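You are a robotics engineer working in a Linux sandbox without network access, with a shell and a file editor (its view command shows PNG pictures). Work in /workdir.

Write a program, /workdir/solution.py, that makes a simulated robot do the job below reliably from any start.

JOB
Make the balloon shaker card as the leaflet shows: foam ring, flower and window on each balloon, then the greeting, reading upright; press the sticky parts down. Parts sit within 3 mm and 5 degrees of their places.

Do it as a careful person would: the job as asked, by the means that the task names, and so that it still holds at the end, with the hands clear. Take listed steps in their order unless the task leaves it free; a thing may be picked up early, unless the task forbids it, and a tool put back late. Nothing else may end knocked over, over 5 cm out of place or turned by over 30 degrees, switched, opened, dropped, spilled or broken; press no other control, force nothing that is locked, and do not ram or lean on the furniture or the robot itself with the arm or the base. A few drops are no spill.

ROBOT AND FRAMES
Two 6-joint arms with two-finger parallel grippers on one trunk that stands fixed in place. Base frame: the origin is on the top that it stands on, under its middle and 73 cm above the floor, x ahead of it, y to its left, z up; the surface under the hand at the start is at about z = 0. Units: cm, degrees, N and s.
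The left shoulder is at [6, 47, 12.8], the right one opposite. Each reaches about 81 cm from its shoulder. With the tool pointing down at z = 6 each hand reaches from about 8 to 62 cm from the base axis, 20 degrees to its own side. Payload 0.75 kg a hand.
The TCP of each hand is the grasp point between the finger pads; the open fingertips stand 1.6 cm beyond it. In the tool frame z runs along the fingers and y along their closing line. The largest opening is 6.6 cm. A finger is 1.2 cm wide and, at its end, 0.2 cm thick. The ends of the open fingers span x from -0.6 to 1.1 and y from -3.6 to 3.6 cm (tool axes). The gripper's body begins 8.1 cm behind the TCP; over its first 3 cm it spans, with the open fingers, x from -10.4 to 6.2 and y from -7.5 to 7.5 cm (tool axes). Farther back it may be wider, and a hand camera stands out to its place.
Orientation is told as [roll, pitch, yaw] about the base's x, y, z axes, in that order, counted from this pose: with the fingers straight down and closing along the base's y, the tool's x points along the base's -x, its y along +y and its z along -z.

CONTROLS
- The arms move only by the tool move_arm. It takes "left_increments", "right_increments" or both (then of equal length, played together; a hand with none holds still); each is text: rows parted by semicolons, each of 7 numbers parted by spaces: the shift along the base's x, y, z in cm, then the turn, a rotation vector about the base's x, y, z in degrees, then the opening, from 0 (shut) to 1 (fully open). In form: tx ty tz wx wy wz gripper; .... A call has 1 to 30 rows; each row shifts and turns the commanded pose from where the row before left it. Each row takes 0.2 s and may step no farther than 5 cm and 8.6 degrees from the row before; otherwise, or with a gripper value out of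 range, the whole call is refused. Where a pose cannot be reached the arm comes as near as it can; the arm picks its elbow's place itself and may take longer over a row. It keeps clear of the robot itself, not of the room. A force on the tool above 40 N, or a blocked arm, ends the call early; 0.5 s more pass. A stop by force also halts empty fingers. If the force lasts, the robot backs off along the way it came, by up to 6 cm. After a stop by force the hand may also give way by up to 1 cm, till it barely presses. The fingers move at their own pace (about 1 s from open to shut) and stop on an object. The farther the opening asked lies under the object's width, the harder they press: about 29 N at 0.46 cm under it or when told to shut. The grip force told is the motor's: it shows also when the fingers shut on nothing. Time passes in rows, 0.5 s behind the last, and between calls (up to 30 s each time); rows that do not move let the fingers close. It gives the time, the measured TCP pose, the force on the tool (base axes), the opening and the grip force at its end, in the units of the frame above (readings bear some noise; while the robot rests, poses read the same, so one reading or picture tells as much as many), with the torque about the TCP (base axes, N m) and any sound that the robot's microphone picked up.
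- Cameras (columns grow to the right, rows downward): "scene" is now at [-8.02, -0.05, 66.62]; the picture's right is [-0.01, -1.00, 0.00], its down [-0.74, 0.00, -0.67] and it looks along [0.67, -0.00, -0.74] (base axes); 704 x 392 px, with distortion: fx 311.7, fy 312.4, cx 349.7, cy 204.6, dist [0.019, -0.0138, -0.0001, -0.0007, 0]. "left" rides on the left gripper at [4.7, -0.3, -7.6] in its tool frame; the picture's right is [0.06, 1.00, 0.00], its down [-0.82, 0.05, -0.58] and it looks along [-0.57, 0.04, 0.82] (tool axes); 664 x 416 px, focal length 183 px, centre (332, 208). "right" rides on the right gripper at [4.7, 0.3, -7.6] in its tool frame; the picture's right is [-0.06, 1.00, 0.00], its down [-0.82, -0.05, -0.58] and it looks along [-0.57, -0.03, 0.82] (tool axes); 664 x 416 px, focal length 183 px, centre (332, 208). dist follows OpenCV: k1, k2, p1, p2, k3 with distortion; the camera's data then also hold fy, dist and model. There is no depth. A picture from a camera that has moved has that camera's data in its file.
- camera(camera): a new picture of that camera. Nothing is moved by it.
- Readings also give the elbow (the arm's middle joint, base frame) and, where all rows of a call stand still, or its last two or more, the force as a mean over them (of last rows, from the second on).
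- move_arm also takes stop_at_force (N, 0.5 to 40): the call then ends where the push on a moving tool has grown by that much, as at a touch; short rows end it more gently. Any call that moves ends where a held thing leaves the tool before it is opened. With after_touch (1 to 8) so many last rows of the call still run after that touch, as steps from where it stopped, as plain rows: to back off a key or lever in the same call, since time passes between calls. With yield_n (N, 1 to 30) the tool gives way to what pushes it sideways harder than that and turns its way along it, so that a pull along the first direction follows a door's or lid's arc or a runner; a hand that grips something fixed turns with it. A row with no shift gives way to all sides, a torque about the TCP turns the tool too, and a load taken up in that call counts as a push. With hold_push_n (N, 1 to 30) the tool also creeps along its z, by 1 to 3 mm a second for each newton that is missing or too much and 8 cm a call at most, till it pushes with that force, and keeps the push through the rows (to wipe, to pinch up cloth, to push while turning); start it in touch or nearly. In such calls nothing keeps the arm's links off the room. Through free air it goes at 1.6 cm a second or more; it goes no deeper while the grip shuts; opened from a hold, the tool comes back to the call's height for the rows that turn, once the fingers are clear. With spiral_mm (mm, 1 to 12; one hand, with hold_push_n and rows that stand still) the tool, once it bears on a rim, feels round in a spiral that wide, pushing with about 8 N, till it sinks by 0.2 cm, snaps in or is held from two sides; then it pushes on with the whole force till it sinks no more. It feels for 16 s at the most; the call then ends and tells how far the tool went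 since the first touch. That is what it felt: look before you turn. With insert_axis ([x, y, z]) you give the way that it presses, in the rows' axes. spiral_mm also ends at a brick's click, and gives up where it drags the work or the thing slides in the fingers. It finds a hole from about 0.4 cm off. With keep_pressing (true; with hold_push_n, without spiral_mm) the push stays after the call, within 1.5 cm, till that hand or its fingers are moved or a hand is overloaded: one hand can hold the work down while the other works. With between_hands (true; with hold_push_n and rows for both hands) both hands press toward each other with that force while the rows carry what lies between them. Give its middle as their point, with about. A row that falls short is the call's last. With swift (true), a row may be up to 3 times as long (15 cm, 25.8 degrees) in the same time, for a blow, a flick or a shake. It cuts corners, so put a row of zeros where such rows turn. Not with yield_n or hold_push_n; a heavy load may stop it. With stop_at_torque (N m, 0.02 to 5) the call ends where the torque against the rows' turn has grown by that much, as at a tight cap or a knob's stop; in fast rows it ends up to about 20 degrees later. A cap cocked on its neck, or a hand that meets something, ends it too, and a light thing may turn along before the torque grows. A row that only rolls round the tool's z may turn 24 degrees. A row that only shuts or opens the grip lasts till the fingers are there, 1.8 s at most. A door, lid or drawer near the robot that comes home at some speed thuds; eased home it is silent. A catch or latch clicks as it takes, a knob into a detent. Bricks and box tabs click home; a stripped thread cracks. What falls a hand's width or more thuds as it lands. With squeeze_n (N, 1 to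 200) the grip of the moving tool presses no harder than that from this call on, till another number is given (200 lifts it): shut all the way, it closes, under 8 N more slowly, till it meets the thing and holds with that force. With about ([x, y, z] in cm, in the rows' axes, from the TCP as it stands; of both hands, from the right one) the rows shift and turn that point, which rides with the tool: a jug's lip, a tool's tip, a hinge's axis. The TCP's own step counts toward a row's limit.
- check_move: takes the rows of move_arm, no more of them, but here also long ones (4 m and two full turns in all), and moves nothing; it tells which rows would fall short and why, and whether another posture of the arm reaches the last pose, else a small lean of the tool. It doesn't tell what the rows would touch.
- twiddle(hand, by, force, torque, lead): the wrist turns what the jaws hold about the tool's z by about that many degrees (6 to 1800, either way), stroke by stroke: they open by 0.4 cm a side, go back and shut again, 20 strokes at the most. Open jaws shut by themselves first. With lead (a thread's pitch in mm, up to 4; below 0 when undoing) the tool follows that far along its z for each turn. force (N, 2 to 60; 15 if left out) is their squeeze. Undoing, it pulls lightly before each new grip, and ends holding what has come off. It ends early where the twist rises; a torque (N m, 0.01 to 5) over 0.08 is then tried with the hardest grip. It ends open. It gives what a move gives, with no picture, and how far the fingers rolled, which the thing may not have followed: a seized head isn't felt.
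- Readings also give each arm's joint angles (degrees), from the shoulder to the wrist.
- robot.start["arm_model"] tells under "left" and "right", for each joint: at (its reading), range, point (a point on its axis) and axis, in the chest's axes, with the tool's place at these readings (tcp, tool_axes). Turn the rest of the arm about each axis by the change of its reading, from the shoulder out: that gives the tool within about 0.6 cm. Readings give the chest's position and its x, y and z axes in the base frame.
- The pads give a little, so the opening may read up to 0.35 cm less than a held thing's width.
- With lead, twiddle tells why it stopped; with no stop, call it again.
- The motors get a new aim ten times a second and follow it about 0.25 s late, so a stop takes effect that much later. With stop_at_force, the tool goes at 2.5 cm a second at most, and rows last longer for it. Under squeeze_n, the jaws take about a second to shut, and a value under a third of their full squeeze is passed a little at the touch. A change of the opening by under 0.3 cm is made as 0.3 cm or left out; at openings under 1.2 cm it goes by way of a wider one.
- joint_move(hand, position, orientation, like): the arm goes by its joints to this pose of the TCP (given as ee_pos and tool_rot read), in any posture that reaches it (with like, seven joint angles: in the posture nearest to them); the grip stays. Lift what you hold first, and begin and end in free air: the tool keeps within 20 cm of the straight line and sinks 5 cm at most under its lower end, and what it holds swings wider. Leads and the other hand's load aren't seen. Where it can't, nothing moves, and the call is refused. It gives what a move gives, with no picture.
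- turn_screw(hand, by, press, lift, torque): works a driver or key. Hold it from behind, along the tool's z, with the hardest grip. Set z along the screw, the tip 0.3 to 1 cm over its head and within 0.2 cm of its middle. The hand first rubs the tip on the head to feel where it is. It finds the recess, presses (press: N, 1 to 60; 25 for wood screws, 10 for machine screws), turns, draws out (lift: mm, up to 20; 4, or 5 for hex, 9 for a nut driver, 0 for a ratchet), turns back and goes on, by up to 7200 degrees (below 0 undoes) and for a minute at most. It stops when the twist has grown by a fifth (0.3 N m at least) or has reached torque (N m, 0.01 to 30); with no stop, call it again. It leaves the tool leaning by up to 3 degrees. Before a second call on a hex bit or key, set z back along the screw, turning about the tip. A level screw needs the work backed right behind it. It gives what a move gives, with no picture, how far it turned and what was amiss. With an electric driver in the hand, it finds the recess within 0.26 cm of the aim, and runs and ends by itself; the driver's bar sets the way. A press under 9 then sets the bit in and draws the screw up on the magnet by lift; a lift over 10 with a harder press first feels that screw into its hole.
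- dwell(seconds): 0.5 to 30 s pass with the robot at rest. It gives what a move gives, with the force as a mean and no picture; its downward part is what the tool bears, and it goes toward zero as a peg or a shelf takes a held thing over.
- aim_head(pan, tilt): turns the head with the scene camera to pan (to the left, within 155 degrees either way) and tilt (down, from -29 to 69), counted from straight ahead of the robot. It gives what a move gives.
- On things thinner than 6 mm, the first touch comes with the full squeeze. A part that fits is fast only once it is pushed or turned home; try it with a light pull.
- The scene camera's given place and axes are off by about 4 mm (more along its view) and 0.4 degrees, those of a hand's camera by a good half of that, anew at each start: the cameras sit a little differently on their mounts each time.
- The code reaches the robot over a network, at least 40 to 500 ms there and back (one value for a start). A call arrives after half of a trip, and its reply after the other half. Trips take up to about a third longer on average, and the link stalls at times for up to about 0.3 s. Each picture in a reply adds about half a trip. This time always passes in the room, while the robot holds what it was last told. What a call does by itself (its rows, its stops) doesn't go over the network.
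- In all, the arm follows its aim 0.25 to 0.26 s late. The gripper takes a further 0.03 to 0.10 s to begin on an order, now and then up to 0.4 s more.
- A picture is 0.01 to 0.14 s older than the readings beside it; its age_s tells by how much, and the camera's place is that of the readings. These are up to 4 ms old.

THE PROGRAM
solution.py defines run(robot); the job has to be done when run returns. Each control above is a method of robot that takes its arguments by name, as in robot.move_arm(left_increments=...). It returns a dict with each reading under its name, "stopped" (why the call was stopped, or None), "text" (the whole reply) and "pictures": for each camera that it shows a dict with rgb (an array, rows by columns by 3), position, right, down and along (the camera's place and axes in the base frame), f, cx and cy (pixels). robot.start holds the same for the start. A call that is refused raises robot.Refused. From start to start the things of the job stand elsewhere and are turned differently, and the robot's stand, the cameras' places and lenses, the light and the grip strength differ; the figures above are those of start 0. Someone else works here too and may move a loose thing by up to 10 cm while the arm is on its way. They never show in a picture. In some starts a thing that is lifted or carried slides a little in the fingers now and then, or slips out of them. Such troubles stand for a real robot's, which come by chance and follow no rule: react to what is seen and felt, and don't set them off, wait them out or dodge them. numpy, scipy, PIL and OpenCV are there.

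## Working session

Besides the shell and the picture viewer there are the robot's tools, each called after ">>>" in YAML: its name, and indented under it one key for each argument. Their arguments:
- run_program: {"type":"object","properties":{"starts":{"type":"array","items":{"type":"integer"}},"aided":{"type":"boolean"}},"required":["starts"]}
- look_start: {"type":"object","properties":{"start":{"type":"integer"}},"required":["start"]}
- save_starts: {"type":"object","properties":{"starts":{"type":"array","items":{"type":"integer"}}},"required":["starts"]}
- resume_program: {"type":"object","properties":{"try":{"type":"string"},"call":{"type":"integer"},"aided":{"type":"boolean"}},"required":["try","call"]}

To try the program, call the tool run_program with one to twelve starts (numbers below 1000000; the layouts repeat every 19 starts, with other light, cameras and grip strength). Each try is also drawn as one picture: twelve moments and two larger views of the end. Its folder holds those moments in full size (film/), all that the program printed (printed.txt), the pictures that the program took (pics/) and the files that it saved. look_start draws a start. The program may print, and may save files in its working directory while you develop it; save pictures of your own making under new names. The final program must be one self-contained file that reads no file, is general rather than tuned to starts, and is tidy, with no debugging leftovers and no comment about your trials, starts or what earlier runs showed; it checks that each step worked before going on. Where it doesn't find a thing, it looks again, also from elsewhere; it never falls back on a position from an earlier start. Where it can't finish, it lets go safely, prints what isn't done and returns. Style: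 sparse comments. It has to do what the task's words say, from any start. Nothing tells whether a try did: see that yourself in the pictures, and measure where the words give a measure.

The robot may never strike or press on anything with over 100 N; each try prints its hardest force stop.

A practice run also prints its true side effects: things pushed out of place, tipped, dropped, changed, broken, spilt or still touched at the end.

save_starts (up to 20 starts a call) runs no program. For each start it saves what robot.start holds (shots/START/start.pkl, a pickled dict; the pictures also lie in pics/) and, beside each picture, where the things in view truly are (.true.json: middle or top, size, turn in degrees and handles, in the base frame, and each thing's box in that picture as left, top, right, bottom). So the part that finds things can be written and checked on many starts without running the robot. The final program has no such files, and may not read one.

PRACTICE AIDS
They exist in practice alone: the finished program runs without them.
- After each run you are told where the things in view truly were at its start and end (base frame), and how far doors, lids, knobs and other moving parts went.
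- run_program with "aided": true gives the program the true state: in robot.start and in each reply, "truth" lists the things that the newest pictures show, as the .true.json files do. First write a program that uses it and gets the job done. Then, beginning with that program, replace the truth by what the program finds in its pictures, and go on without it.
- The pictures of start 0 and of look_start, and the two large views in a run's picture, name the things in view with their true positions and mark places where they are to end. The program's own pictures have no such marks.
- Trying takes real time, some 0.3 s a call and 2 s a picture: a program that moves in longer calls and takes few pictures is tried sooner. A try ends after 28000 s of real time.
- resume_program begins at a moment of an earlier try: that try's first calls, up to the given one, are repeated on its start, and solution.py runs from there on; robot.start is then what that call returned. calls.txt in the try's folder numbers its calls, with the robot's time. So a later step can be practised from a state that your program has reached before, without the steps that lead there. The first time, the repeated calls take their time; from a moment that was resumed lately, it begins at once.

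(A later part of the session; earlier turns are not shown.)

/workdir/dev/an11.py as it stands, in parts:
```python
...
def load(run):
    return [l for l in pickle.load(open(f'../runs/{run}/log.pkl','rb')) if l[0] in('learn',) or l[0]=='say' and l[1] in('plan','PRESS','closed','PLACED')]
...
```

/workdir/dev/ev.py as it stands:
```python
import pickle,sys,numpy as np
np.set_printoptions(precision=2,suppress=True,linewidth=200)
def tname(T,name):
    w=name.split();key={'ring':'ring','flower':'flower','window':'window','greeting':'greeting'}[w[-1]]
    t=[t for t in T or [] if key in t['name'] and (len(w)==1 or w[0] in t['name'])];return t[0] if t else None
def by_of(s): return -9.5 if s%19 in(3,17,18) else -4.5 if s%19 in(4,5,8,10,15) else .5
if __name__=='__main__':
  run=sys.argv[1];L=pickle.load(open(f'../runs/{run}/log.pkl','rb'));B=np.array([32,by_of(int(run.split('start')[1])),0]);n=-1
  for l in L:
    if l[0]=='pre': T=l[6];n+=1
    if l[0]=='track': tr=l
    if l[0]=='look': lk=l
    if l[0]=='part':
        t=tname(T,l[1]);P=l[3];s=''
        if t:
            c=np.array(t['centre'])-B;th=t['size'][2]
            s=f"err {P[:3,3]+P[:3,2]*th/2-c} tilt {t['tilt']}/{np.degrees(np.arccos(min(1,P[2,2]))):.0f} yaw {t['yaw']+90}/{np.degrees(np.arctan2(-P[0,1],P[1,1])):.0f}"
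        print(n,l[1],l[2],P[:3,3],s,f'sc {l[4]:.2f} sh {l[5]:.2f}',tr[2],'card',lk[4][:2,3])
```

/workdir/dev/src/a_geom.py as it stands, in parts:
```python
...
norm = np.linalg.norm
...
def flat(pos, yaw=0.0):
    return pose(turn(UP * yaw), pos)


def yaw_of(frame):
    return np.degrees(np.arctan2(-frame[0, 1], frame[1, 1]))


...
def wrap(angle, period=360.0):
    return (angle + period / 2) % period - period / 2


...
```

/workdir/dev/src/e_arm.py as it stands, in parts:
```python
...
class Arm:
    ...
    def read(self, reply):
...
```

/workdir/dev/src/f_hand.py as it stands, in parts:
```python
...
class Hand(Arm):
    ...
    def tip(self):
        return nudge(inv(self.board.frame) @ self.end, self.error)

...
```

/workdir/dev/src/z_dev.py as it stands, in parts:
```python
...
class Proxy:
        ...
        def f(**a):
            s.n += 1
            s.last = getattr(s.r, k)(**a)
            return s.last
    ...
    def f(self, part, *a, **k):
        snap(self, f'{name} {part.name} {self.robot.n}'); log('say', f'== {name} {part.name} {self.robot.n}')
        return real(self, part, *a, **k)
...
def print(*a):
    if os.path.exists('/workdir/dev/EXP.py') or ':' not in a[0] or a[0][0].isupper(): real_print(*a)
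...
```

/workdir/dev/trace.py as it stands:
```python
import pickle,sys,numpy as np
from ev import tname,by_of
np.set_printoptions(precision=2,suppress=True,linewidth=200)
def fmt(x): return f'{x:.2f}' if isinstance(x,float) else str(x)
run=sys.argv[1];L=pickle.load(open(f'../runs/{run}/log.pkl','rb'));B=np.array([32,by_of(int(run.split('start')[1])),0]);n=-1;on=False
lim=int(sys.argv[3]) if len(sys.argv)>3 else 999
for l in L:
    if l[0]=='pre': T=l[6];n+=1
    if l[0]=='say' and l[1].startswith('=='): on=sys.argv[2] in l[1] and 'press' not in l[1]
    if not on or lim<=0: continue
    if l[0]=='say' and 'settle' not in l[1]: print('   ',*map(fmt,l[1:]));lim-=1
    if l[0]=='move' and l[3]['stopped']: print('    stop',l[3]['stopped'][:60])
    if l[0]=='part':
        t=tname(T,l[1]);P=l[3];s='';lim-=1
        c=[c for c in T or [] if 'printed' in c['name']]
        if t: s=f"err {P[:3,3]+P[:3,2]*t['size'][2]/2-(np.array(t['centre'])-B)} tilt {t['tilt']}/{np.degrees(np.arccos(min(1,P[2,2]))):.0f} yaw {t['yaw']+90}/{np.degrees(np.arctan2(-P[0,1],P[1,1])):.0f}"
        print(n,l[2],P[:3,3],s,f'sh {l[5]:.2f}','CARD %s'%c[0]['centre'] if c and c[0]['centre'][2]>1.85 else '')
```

```bash
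cd /workdir/dev; python3 trace.py 027_start101 "large" 14;python3 trace.py 027_start101 "small" 20; python3 trace.py 027_start104 "small" 8; grep -A24 "== mount orange" ../runs/027_start102/say.txt | head -26;  grep -A40 "== mount gold" ../runs/027_start101/say.txt | grep -A22 "== mount gold" | tail -23
```

```text
    == mount large ring 4
    plan large ring left -67.50 0.00 -0.11 [0.   0.   0.15] 6.60 0.00 1
1 lie [ 1.5  14.97  2.6 ] err [ 0.   -0.03 -0.05] tilt 0/0 yaw 0.0/0 sh 0.78 
2 lie [ 1.5  14.97  2.6 ] err [-0.   -0.03 -0.05] tilt 0/0 yaw 0.0/0 sh 0.81 
    closed 5.27
3 held [ 1.4  15.16  5.78] err [ 0.01 -0.05  0.03] tilt 1/2 yaw 0.0/-67 sh 0.88 
    stop stopped in row 1 (left hand): the held thing left the tool; 
4 held [ 1.08 15.53  5.78] err [-0.41  0.22  3.03] tilt 3/2 yaw 1.0/-68 sh 0.13 
    TROUBLE large ring it has slipped from the fingers
    == search large ring 23
    search large ring [ 1.48 15.1   5.79] 0.68 [ 1.54 15.22  2.73]
6 astray [ 1.54 15.22  2.73] err [ 0.04 -0.06 -0.02] tilt 3/4 yaw 1.0/0 sh 0.69 
    == mount large ring 27
    plan large ring left -67.50 0.00 -0.11 [0.   0.   0.15] 6.60 0.00 1
7 astray [ 1.54 15.22  2.73] err [ 0.04 -0.06 -0.02] tilt 3/4 yaw 1.0/0 sh 0.69 
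    == mount small ring 161
    plan small ring left -67.50 8.00 -0.01 [ 0.05 -0.13  0.17] 5.20 0.00 1
38 lie [-6.49 22.48  2.6 ] err [ 0.01 -0.02 -0.05] tilt 0/0 yaw 0.0/0 sh 0.61 
39 lie [-6.48 22.48  2.6 ] err [ 0.02 -0.02 -0.05] tilt 0/0 yaw 0.0/0 sh 0.65 
    stop stopped in row 2 (left hand): the held thing left the tool; 
    closed 3.76
40 held [-6.63 22.56  5.86] err [-0.03 -0.05  0.01] tilt 1/1 yaw -2.0/-68 sh 0.90 
    stop stopped in row 13 (left hand): the held thing left the tool;
41 held [-3.75  3.5   5.41] err [ 0.15 -4.31  3.26] tilt 9/2 yaw -2.0/-68 sh 0.13 
    TROUBLE small ring it has slipped from the fingers
    == search small ring 182
    search small ring [-3.3   4.26  5.44] 0.72 [-3.97  7.83  2.19]
43 astray [-3.92  7.82  2.1 ] err [-0.05  0.05 -0.05] tilt 9/9 yaw -2.0/-1 sh 0.77 
    == mount small ring 188
    plan small ring left -67.50 8.00 0.05 [ 0.05 -0.13  0.17] 5.20 0.00 1
44 astray [-3.91  7.82  2.11] err [-0.04  0.05 -0.04] tilt 9/9 yaw -2.0/-3 sh 0.63 
45 astray [-3.89  7.82  2.11] err [-0.02  0.05 -0.04] tilt 9/9 yaw -2.0/-2 sh 0.72 
    closed 3.72
46 held [-4.05  7.87  5.77] err [-0.08  0.09  0.12] tilt 9/8 yaw -2.0/-66 sh 0.61 
47 held [-1.44 -5.69  5.53] err [-0.04  0.11  0.08] tilt 0/2 yaw -2.0/-67 sh 0.73 
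48 held [-1.28 -5.87  2.52] err [-0.08  0.03  0.07] tilt 0/2 yaw -2.0/-67 sh 0.67 
49 held [-1.34 -5.85  2.03] err [-0.04  0.04 -0.02] tilt 0/2 yaw -2.0/-67 sh 0.83 
    == mount small ring 177
    plan small ring left -67.50 8.00 0.02 [ 0.05 -0.13  0.17] 5.20 0.00 1
38 lie [-6.49 22.49  2.6 ] err [ 0.01 -0.01 -0.05] tilt 0/0 yaw 0.0/0 sh 0.64 
39 lie [-6.48 22.48  2.6 ] err [ 0.02 -0.02 -0.05] tilt 0/0 yaw 0.0/0 sh 0.67 
    stop stopped in row 2 (left hand): the held thing left the tool; 
    closed 3.71
40 held [-6.74 22.57  5.76] err [ 0.06 -0.03  3.01] tilt 4/1 yaw -4.0/-68 sh 0.05 
    TROUBLE small ring it has slipped from the fingers
    == search small ring 193
== mount orange window 659
plan orange window right 67.50 32.00 -0.02 [0.11 0.27 0.1 ] 5.40 0.04 1224
  settle [ 0.05 -0.05  0.   -0.09  0.11  0.06] 1.08
  settle [ 0.12  0.02 -0.   -0.16 -0.21  0.25] 0.12
  settle [ 0.08 -0.01  0.   -0.42 -0.35  0.16] 0.22
  settle [-0.05 -0.01 -0.   -0.5  -0.1   0.21] 0.10
closed 4.11
TROUBLE orange window it has slipped from the fingers
== search orange window 674
search orange window [  1.25 -14.89   4.24] 0.92 [  1.34 -14.86   2.8 ]
== mount orange window 679
plan orange window right 67.50 28.00 -45.02 [0.02 0.05 0.07] 5.40 0.01 1224
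  settle [-0.3   0.13  0.   -0.04  1.38 -0.01] 1.05
  settle [ 0.08 -0.06 -0.   -0.34  0.8  -0.35] 0.98
  settle [-0.   -0.02  0.   -0.27  0.85 -0.43] 0.12
  settle [-0.02  0.   -0.   -0.47  0.89 -0.08] 0.03
closed 4.08
TROUBLE orange window it has slipped from the fingers
== search orange window 695
search orange window [  1.25 -14.72   4.19] 0.99 [  1.33 -14.82   2.8 ]
== mount orange window 701
plan orange window right 45.00 20.00 -0.02 [0.41 0.41 0.03] 5.40 0.01 1224
  settle [ 0.09  0.11  0.    1.1  -0.8  -0.01] 1.07
  settle [ 0.07  0.06  0.    0.79 -0.95 -0.21] 0.21
  settle [ 0.03  0.18  0.    1.   -0.96  0.23] -0.14
  settle [ 0.07 -0.01  0.    0.51 -0.98 -0.18] -0.08
== mount gold flower 271
plan gold flower left -67.50 8.00 0.43 [-0.04  0.1   0.12] 3.55 0.01 1215
  settle [ 0.14 -0.08  0.   -3.51 -1.81  0.13] 1.13
  settle [ 0.15 -0.1   0.   -3.52 -1.64  0.1 ] 0.32
  settle [-0.05  0.02  0.   -2.3  -2.28 -0.08] 0.39
  settle [-0.01 -0.01  0.   -2.46 -2.4  -0.15] 0.22
closed 3.13
  settle [0.1  0.11 0.   0.07 0.08 0.05] 0.57
  settle [ 0.07  0.13 -0.    0.23  0.36  0.13] 0.07
  settle [-0.02  0.04 -0.    0.07  0.51 -0.01] 0.04
  settle [-0.02  0.05  0.    0.05  0.41  0.37] 0.39
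  settle [-0.01 -0.   -0.   -0.12  0.41  0.47] 0.01
down [-0.01 -0.06  0.04 -0.12  0.39  0.53]
PLACED gold flower 0.15 0.10
DONE gold flower 0.51
== mount purple flower 294
plan purple flower right 67.50 0.00 -0.00 [0.   0.   0.07] 3.70 0.00 1
  settle [ 0.09  0.18  0.    0.17 -0.05  0.26] 1.01
  settle [0.1  0.1  0.   0.16 0.06 0.42] -0.07
  settle [-0.02  0.03  0.   -0.05  0.36  0.02] -0.05
closed 2.44
DROPPED purple flower [  1.   -27.38   5.99]
TROUBLE purple flower it has slipped from the fingers
```

```bash
cd /workdir/dev; cat > slides.py <<'E'
import pickle,sys,numpy as np
def log(*a):pass
for f in('a_geom','b_kit'): exec(open(f'src/{f}.py').read())
from ev import tname,by_of
np.set_printoptions(precision=2,suppress=True,linewidth=200)
for run in sys.argv[1:]:
    L=pickle.load(open(f'{run}/log.pkl','rb'));B=np.array([32,by_of(int(run.split('start')[1])),0]);prev=None;n=0;out=[];k=0
    for l in L:
        if l[0]=='pre': T=l[6];name=l[7+1] if False else l[8];held=l[9]
        if l[0]=='look': tip=l[2]
        if l[0]=='say' and l[1]=='closed': prev=None;n+=1;k=0
        if l[0]=='say' and l[1]=='DROPPED': prev='inj'
        if l[0]=='part' and l[2]!='held': t0=tname(T,l[1])
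        if l[0]=='part' and l[2]=='held' and not isinstance(prev,str):
            t=tname(T,l[1]);k+=1
            if not t: continue
            ax=flat((0,0,0),yaw_of(tip))[:3,:3]
            rel=np.r_[(np.array(t['centre'])-B-tip[:3,3])@ax,wrap(t['yaw']+90-yaw_of(tip)),t['tilt']]
            if prev is None:
                P=tip@held;prev=np.r_[(P[:3,3]+P[:3,2]*t['size'][2]/2-tip[:3,3])@ax,rel[3]+(t0['yaw']-t['yaw'])*(t0['tilt']<3),t0['tilt']]
            d=rel-prev
            if norm(d[:3])>0.22 or abs(d[3])>2.6 and t['tilt']<5: out.append(f'{l[1]} k{k} z0 {prev[2]:.2f} d {d}')
            prev=rel
    print(run[-12:],n,'carries');[print('    ',o) for o in out]
E
python3 slides.py ../runs/018_start7 ../runs/019* ../runs/020* ../runs/025* ../runs/027*
```

```text
s/018_start7 10 carries
     large ring k1 z0 0.26 d [ 0.13  0.01  0.08 -4.    3.  ]
     teal window k2 z0 0.23 d [ 0.02  0.12  0.02 -3.37  1.  ]
/019_start10 10 carries
     purple flower k3 z0 0.08 d [-0.   -0.01 -0.05 -8.17  0.  ]
/019_start11 10 carries
/019_start12 10 carries
s/019_start3 10 carries
     teal window k1 z0 0.09 d [ 0.18  0.01  0.01 -5.    0.  ]
s/019_start8 10 carries
     small ring k1 z0 0.03 d [ 0.05  0.02 -0.07 -3.    0.  ]
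     purple flower k1 z0 0.01 d [ -0.02   0.    -0.05 -11.     0.  ]
     teal window k1 z0 0.06 d [ 0.22  0.04  0.04 -5.    0.  ]
     greeting k2 z0 0.11 d [-3.2  -0.36 -3.27 -0.65  0.  ]
s/019_start9 10 carries
/020_start13 10 carries
/020_start17 10 carries
/025_start14 10 carries
     large ring k1 z0 0.23 d [-0.04  0.02  0.07 -3.    3.  ]
     gold flower k4 z0 0.10 d [-0.07 -0.05 -0.1   4.32 -1.  ]
     red flower k2 z0 0.16 d [ 0.01  0.05  0.03 -7.29  2.  ]
027_start101 9 carries
     large ring k2 z0 0.06 d [-0.14  0.08 -3.02  1.05  2.  ]
     large ring k1 z0 0.22 d [-0.02 -0.02 -0.29  0.    0.  ]
     medium ring k1 z0 0.21 d [ 0.24 -0.05 -0.08  0.   -1.  ]
     small ring k2 z0 0.25 d [-3.48  0.74 -3.28 -0.38  8.  ]
027_start102 25 carries
     red flower k1 z0 -0.25 d [-0.05 -0.    0.06  3.    0.  ]
     orange window k1 z0 -0.17 d [ 0.14 -0.11 -1.59  5.    0.  ]
     orange window k1 z0 -0.07 d [ 0.11 -0.13 -1.54  0.    0.  ]
     orange window k2 z0 0.12 d [ -0.64  -0.2   -3.51  50.66 -16.  ]
     orange window k1 z0 0.11 d [ 0.18  0.24 -0.98 -8.    0.  ]
027_start103 22 carries
     gold flower k1 z0 -0.14 d [ 0.15 -0.05  0.09 12.    2.  ]
027_start104 27 carries
     small ring k1 z0 0.21 d [-0.07 -0.06 -3.01 -4.    4.  ]
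     gold flower k1 z0 -0.16 d [ 0.1   0.17 -0.93  3.    0.  ]
     gold flower k1 z0 -0.26 d [-0.68 -0.12 -1.35  1.    0.  ]
     purple flower k2 z0 -0.09 d [  0.06   0.     0.07   5.62 -23.  ]
     orange window k2 z0 0.00 d [-1.81 -1.63 -3.81 -0.12 -9.  ]
     orange window k1 z0 -0.02 d [ 0.03 -0.02 -1.37  0.    0.  ]
     orange window k1 z0 0.03 d [-0.29  0.05 -2.05  0.   -1.  ]
     orange window k2 z0 0.02 d [-2.35 -1.73 -3.77 -1.65  2.  ]
```

```bash
cd /workdir/dev; python3 trace.py 027_start103 "medium" 24; python3 trace.py 027_start103 "small" 36 | tail -30; python3 trace.py 027_start102 "large" 9;  python3 trace.py 027_start102 "red" 32 | tail -25
```

```text
    == mount medium ring 53
    plan medium ring right 67.50 0.00 0.02 [0.   0.   0.15] 6.00 0.00 1
11 lie [ -6.48 -15.     2.6 ] err [ 0.02  0.   -0.05] tilt 0/0 yaw 0.0/0 sh 0.60 
12 lie [ -6.5 -15.    2.6] err [ 0.   -0.   -0.05] tilt 0/0 yaw 0.0/-0 sh 0.68 
    closed 4.52
13 held [ -6.47 -15.     5.92] err [ 0.03  0.01 -0.03] tilt 0/1 yaw 0.0/68 sh 0.80 
    DROPPED medium ring [-2.98 -7.42  5.59]
14 held [-0.81 -1.82  5.74] err [2.1  5.6  3.89] tilt 0/6 yaw 0.0/67 sh 0.26 
    TROUBLE medium ring it has slipped from the fingers
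    == search medium ring 77
    search medium ring [-0.08 -0.7   5.81] 0.30 False
    search medium ring [-2.22 -5.46  4.74] 0.67 [-2.94 -7.38  1.8 ]
17 astray [-2.91 -7.38  1.8 ] err [-0.01  0.02 -0.05] tilt 0/0 yaw 0.0/0 sh 0.60 
    == mount medium ring 86
    plan medium ring right 67.50 0.00 0.01 [0.   0.   0.15] 6.00 0.00 1
18 astray [-2.9  -7.38  1.8 ] err [-0.    0.02 -0.05] tilt 0/0 yaw 0.0/0 sh 0.58 
19 astray [-2.9  -7.37  1.8 ] err [ 0.    0.03 -0.05] tilt 0/0 yaw 0.0/0 sh 0.60 
    closed 4.52
20 held [-2.83 -7.3   6.12] err [-0.03  0.01  0.07] tilt 0/3 yaw -1.0/67 sh 0.23 
    TROUBLE medium ring it has slipped from the fingers
    == search medium ring 100
    search medium ring [-2.8  -7.32  6.18] 0.56 [-2.93 -7.25  1.8 ]
22 astray [-2.94 -7.18  1.93] err [-0.05 -0.01  0.08] tilt 0/8 yaw 0.0/0 sh 0.54 
    == mount medium ring 105
36 held [-2.21 -6.83  5.52] err [-0.31 -3.74  3.37] tilt 10/2 yaw -2.0/-68 sh 0.13 
    TROUBLE small ring it has slipped from the fingers
    == search small ring 172
    search small ring [-1.4  -5.81  5.54] 0.71 [-1.86 -3.1   2.36]
38 astray [-1.85 -3.14  2.14] err [ 0.02 -0.07 -0.02] tilt 10/10 yaw -2.0/1 sh 0.74 
    == mount small ring 181
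    plan small ring right 67.50 0.00 -0.08 [0.   0.   0.15] 5.20 0.00 1
39 astray [-1.86 -3.13  2.14] err [ 0.02 -0.07 -0.02] tilt 10/10 yaw -2.0/1 sh 0.73 
40 astray [-1.87 -3.14  2.14] err [ 0.   -0.07 -0.01] tilt 10/10 yaw -2.0/2 sh 0.59 
    closed 3.77
41 held [-1.51 -3.21  5.92] err [0.09 0.1  0.07] tilt 10/3 yaw -2.0/66 sh 0.47 
42 held [-1.43 -5.83  6.14] err [0.1  0.13 0.09] tilt 0/15 yaw -2.0/67 sh 0.22 
    TROUBLE small ring it has slipped from the fingers
    == search small ring 198
    search small ring [-1.36 -5.85  6.18] 0.70 [-1.86 -3.12  2.33]
44 astray [-1.85 -3.16  2.14] err [-0.07  0.01 -0.02] tilt 10/10 yaw -1.0/1 sh 0.73 
    == mount small ring 204
    plan small ring right 67.50 0.00 -0.07 [0.   0.   0.15] 5.20 0.00 1
45 astray [-1.87 -3.17  2.23] err [-0.1  -0.01  0.07] tilt 10/11 yaw -1.0/0 sh 0.72 
46 astray [-1.86 -3.18  2.14] err [-0.09 -0.01 -0.01] tilt 10/10 yaw -1.0/2 sh 0.59 
    stop stopped in row 2 (right hand): the held thing left the tool;
    closed 3.78
47 held [-1.54 -3.33  5.75] err [0.16 0.07 0.1 ] tilt 10/3 yaw -2.0/66 sh 0.45 
48 held [-1.54 -6.07  5.97] err [-0.13 -0.03  0.22] tilt 2/9 yaw -2.0/67 sh 0.24 
    TROUBLE small ring it has slipped from the fingers
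    == search small ring 220
    search small ring [-1.33 -5.94  5.92] 0.72 [-1.88 -3.06  2.31]
50 astray [-1.86 -3.12  2.14] err [ 0.01 -0.06 -0.02] tilt 10/10 yaw -1.0/1 sh 0.73 
    == mount small ring 226
    plan small ring right 67.50 0.00 -0.06 [0.   0.   0.15] 5.20 0.00 1
    == mount large ring 4
    plan large ring right 67.50 8.00 0.05 [0.05 0.13 0.17] 6.60 0.00 1
1 lie [  1.39 -14.99   2.6 ] err [ -0.11 -29.99  -0.05] tilt 0/0 yaw 0.0/0 sh 0.31 
2 lie [  1.55 -15.06   2.6 ] err [  0.05 -30.06  -0.05] tilt 0/0 yaw 0.0/0 sh 0.28 
    TROUBLE large ring it is not where it was expected
    == search large ring 14
    search large ring [  1.39 -14.99   2.6 ] 0.30 False
    search large ring [  1.8  -15.     2.15] 0.30 False
    search large ring [ 2.   15.2   2.15] 0.46 [ 1.47 14.85  2.23]
97 held [-1.81 -5.03  5.3 ] err [-0.21  0.48  3.45] tilt 0/4 yaw -1.0/1 sh 0.16 
    TROUBLE red flower it has slipped from the fingers
    == search red flower 427
    search red flower [-1.61 -5.45  5.36] 1.00 [-1.62 -5.4   1.8 ]
99 astray [-1.62 -5.4   1.8 ] err [-0.02  0.1  -0.05] tilt 0/0 yaw -1.0/-0 sh 1.00 
    == mount red flower 436
    plan red flower left -90.00 24.00 -45.15 [ 0.   -0.32  0.24] 3.00 0.00 1854
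100 astray [-1.72 -5.47  1.8 ] err [-0.12  0.03 -0.05] tilt 0/0 yaw -1.0/-1 sh 0.90 
101 astray [-1.73 -5.5   1.8 ] err [-0.13  0.   -0.05] tilt 0/0 yaw -1.0/-1 sh 0.89 
    closed 0.00
    TROUBLE red flower the fingers have missed it
    == search red flower 465
    search red flower [-1.73 -5.5   1.8 ] 1.00 [-1.52 -5.47  1.8 ]
103 astray [-1.52 -5.47  1.8 ] err [-0.02  0.03 -0.05] tilt 0/0 yaw -1.0/-0 sh 1.00 
    == mount red flower 473
    plan red flower left -67.50 24.00 -0.40 [ 0.22 -0.53  0.24] 2.15 0.00 1872
104 astray [-1.47 -5.63  1.74] err [ 0.03 -0.14 -0.11] tilt 0/2 yaw -1.0/-0 sh 0.85 
105 astray [-1.48 -5.6   1.8 ] err [ 0.02 -0.1  -0.05] tilt 0/0 yaw -1.0/-0 sh 0.86 
    closed 1.74
106 held [-1.51 -5.48  3.03] err [-0.02  0.04 -0.02] tilt 0/5 yaw 2.0/1 sh 0.84 
107 held [-1.29 -5.92  2.66] err [ 0.01 -0.    0.01] tilt 1/7 yaw 0.0/1 sh 0.87 
108 held [-1.39 -5.91  2.09] err [0.   0.01 0.04] tilt 1/8 yaw 0.0/0 sh 0.71 
    down [ 0.04  0.05  0.11 -1.12 -0.64 -0.22]
109 lie [-1.37 -6.01  1.8 ] err [ 0.03 -0.11 -0.05] tilt 0/0 yaw 0.0/1 sh 1.00 
    PLACED red flower 0.14 -0.96
```

```bash
cd /workdir/runs/026_start103; ls; ls pics | grep png | sed -n 14,40p | tr '\n' ' '; sed -n 53,175p calls.txt | awk '{printf "%s:%s:%s ", $1,$2,substr($4,1,1)}'; python3 - <<'E'
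import pickle
try:
    import io
    u=pickle.Unpickler(open('log.pkl','rb')); u.load()
except Exception as e: print(e)
E
ls -la log.pkl
```

```text
calls.txt
film
film.png
log.pkl
pics
printed.txt
solution.py
066_left.png 074_right.png 077_right.png 080_right.png 087_right.png 089_right.png 095_right.png 104_right.png 107_right.png 111_right.png 114_right.png 116_right.png 128_right.png 135_right.png 138_right.png 141_right.png 144_right.png 151_right.png 156_right.png 158_right.png 161_right.png 163_right.png 169_right.png 172_right.png 174_right.png 177_right.png 181_right.png 53:108.8:m 54:110.8:j 55:114.6:m 56:115.6:m 57:115.8:c 58:119.0:m 59:120.2:m 60:120.4:c 61:123.6:m 62:123.7:c 63:126.7:m 64:129.1:m 65:131.2:m 66:132.3:m 67:133.2:j 68:133.3:c 69:137.0:m 70:137.2:c 71:140.3:m 72:141.6:m 73:143.0:m 74:146.1:m 75:146.2:c 76:150.2:m 77:153.3:m 78:154.3:m 79:157.3:m 80:161.3:m 81:162.6:m 82:162.7:c 83:166.5:m 84:167.5:m 85:167.7:c 86:171.1:m 87:172.1:m 88:172.3:c 89:175.2:m 90:176.4:m 91:176.6:c 92:180.0:m 93:180.2:c 94:183.2:m 95:185.6:m 96:188.1:m 97:190.5:m 98:192.9:m 99:195.4:m 100:197.5:m 101:201.3:m 102:201.5:c 103:204.9:m 104:206.1:m 105:209.5:m 106:212.0:m 107:213.2:m 108:213.4:c 109:216.7:m 110:217.7:m 111:217.9:c 112:220.6:m 113:221.8:m 114:221.9:c 115:225.3:m 116:225.5:c 117:228.3:m 118:230.8:m 119:233.2:m 120:235.2:m 121:239.1:m 122:239.2:c 123:242.6:m 124:243.8:m 125:247.3:m 126:248.5:m 127:248.7:c 128:250.3:m 129:250.5:c 130:251.9:m 131:252.0:c 132:255.5:m 133:255.6:c 134:258.4:m 135:261.1:m 136:262.9:m 137:263.6:m 138:264.4:j 139:264.5:c 140:268.6:m 141:268.7:c 142:271.9:m 143:272.0:c 144:275.2:m 145:277.7:m 146:277.8:c 147:280.4:m 148:282.8:m 149:283.0:c 150:284.4:m 151:287.6:m 152:287.8:c 153:291.1:m 154:293.6:m 155:294.9:m 156:295.0:c 157:297.7:m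 158:300.2:m 159:303.6:m 160:305.1:m 161:308.1:m 162:314.1:m 163:316.5:m 164:317.5:m 165:317.6:c 166:320.4:m 167:322.8:m 168:326.2:m 169:327.7:m 170:330.7:m 171:330.8:c 172:335.0:m 173:338.3:m 174:340.2:j 175:344.1:m Ran out of input
-rw-r--r-- 1 agent agent 4226413 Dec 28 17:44 log.pkl
```

```bash
cd /workdir/runs/026_start103; python3 - <<'E'
import cv2,numpy as np
ids='104 107 111 114 116 128 135 138 141 144 151 156 158 161 163 169'.split()
ims=[cv2.putText(cv2.imread(f'pics/{i}_right.png')[40:340,132:532].copy(),i,(5,20),0,.7,(0,0,255),2) for i in ids]
cv2.imwrite('/tmp/m.png',np.vstack([np.hstack(ims[i:i+4]) for i in range(0,16,4)]))
E
```

```text
(no output)
```

View /tmp/m.png

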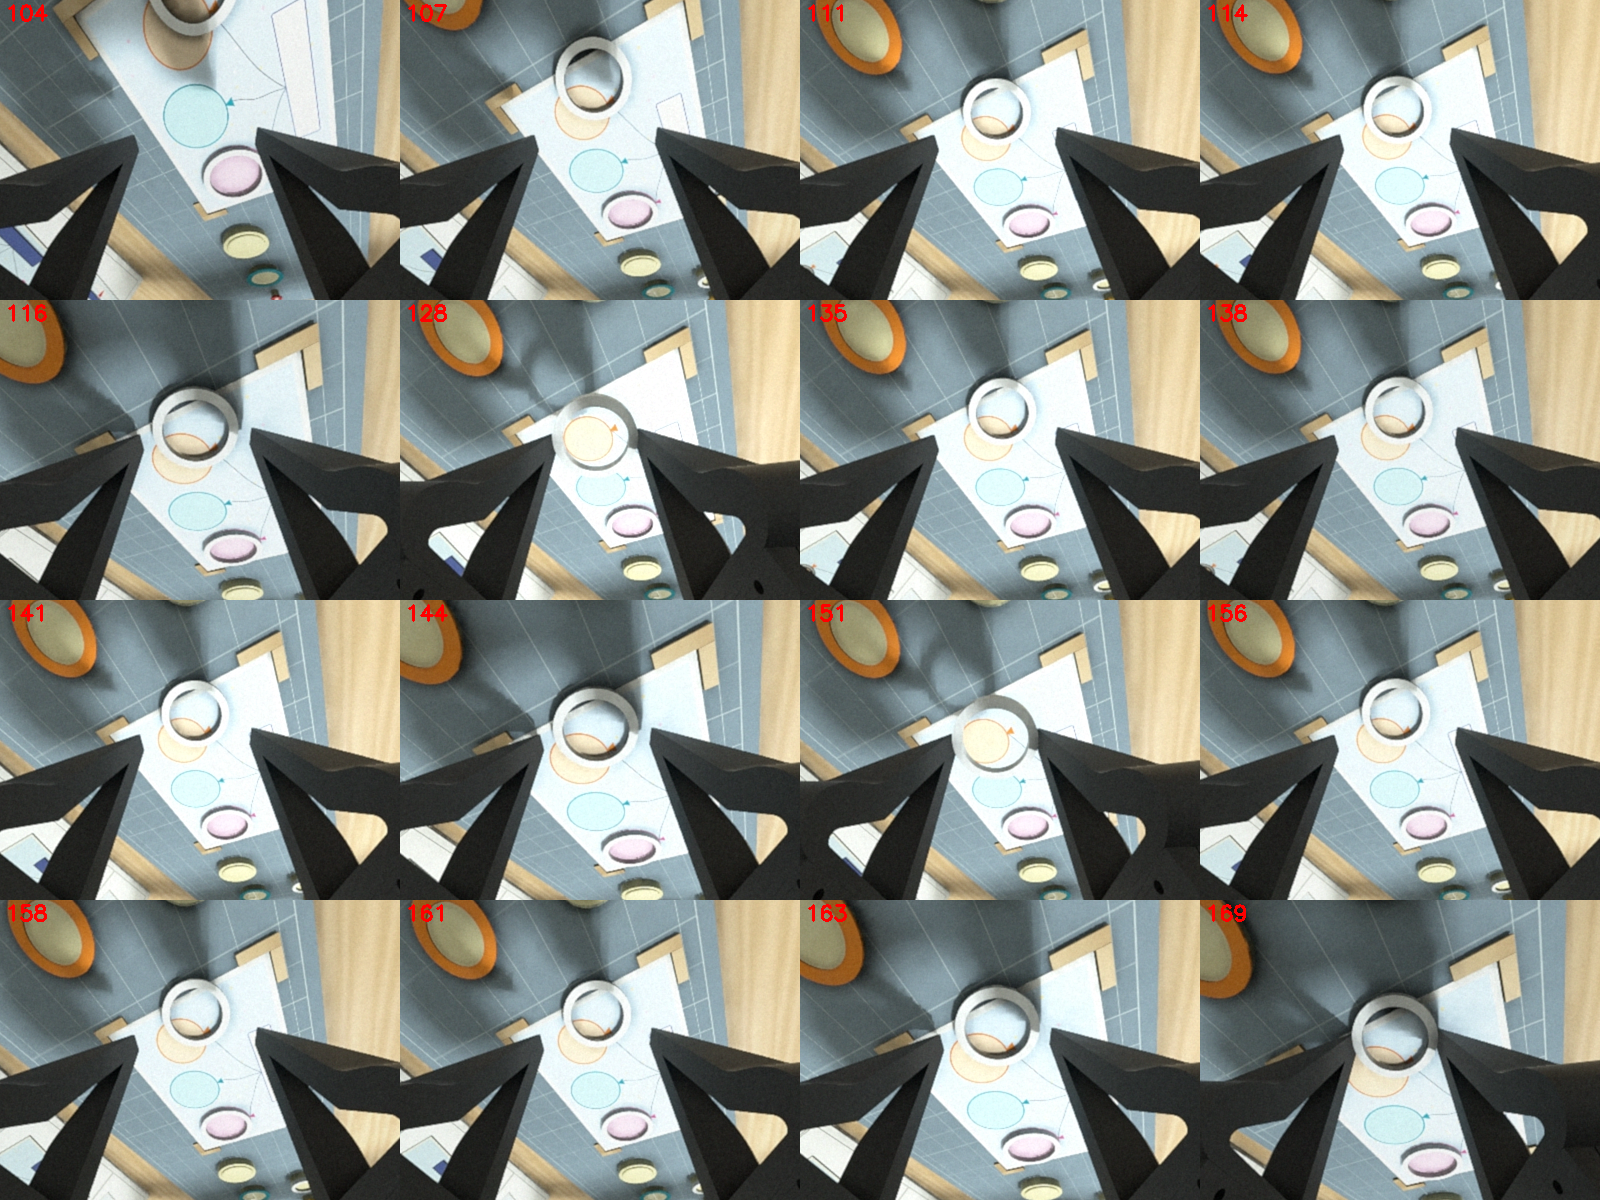

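```bash
cd /workdir/runs/026_start103; python3 - <<'E'
import cv2,numpy as np,json,glob
ids=[f.split('/')[1][:3] for f in sorted(glob.glob('pics/*_right.png')) if 163<=int(f.split('/')[1][:3])<=215][:8]
ims=[cv2.putText(cv2.imread(f'pics/{i}_right.png')[20:340,100:560].copy(),i+' z %.1f'%json.load(open(f'pics/{i}_right.json'))['position'][2],(5,20),0,.7,(0,0,255),2) for i in ids]
cv2.imwrite('/tmp/m.png',np.vstack([np.hstack(ims[i:i+4]) for i in range(0,8,4)]))
E
```

```text
(no output)
```

View /tmp/m.png

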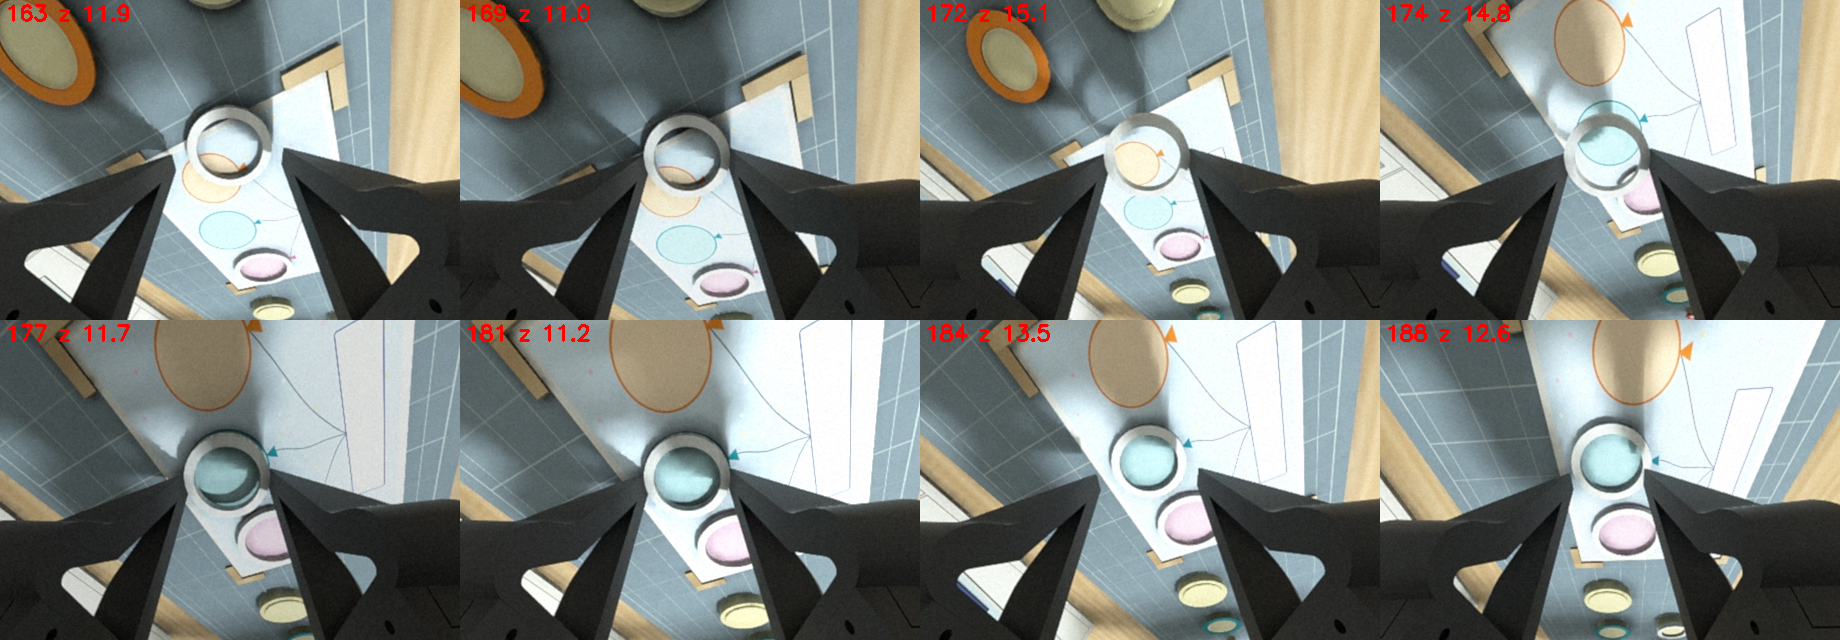

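```bash
cd /workdir/runs/026_start103; python3 - <<'E'
import cv2,numpy as np,json,glob
F=sorted(glob.glob('pics/*_right.png'),key=lambda f:int(f.split('/')[1].split('_')[0]))[-32:-12]
ims=[cv2.putText(cv2.imread(f)[40:300,152:512].copy(),f[5:9]+' z %.1f'%json.load(open(f[:-3]+'json'))['position'][2],(5,20),0,.7,(0,0,255),2) for f in F]
cv2.imwrite('/tmp/m.png',np.vstack([np.hstack(ims[i:i+5]) for i in range(0,20,5)]))
E
```

```text
(no output)
```

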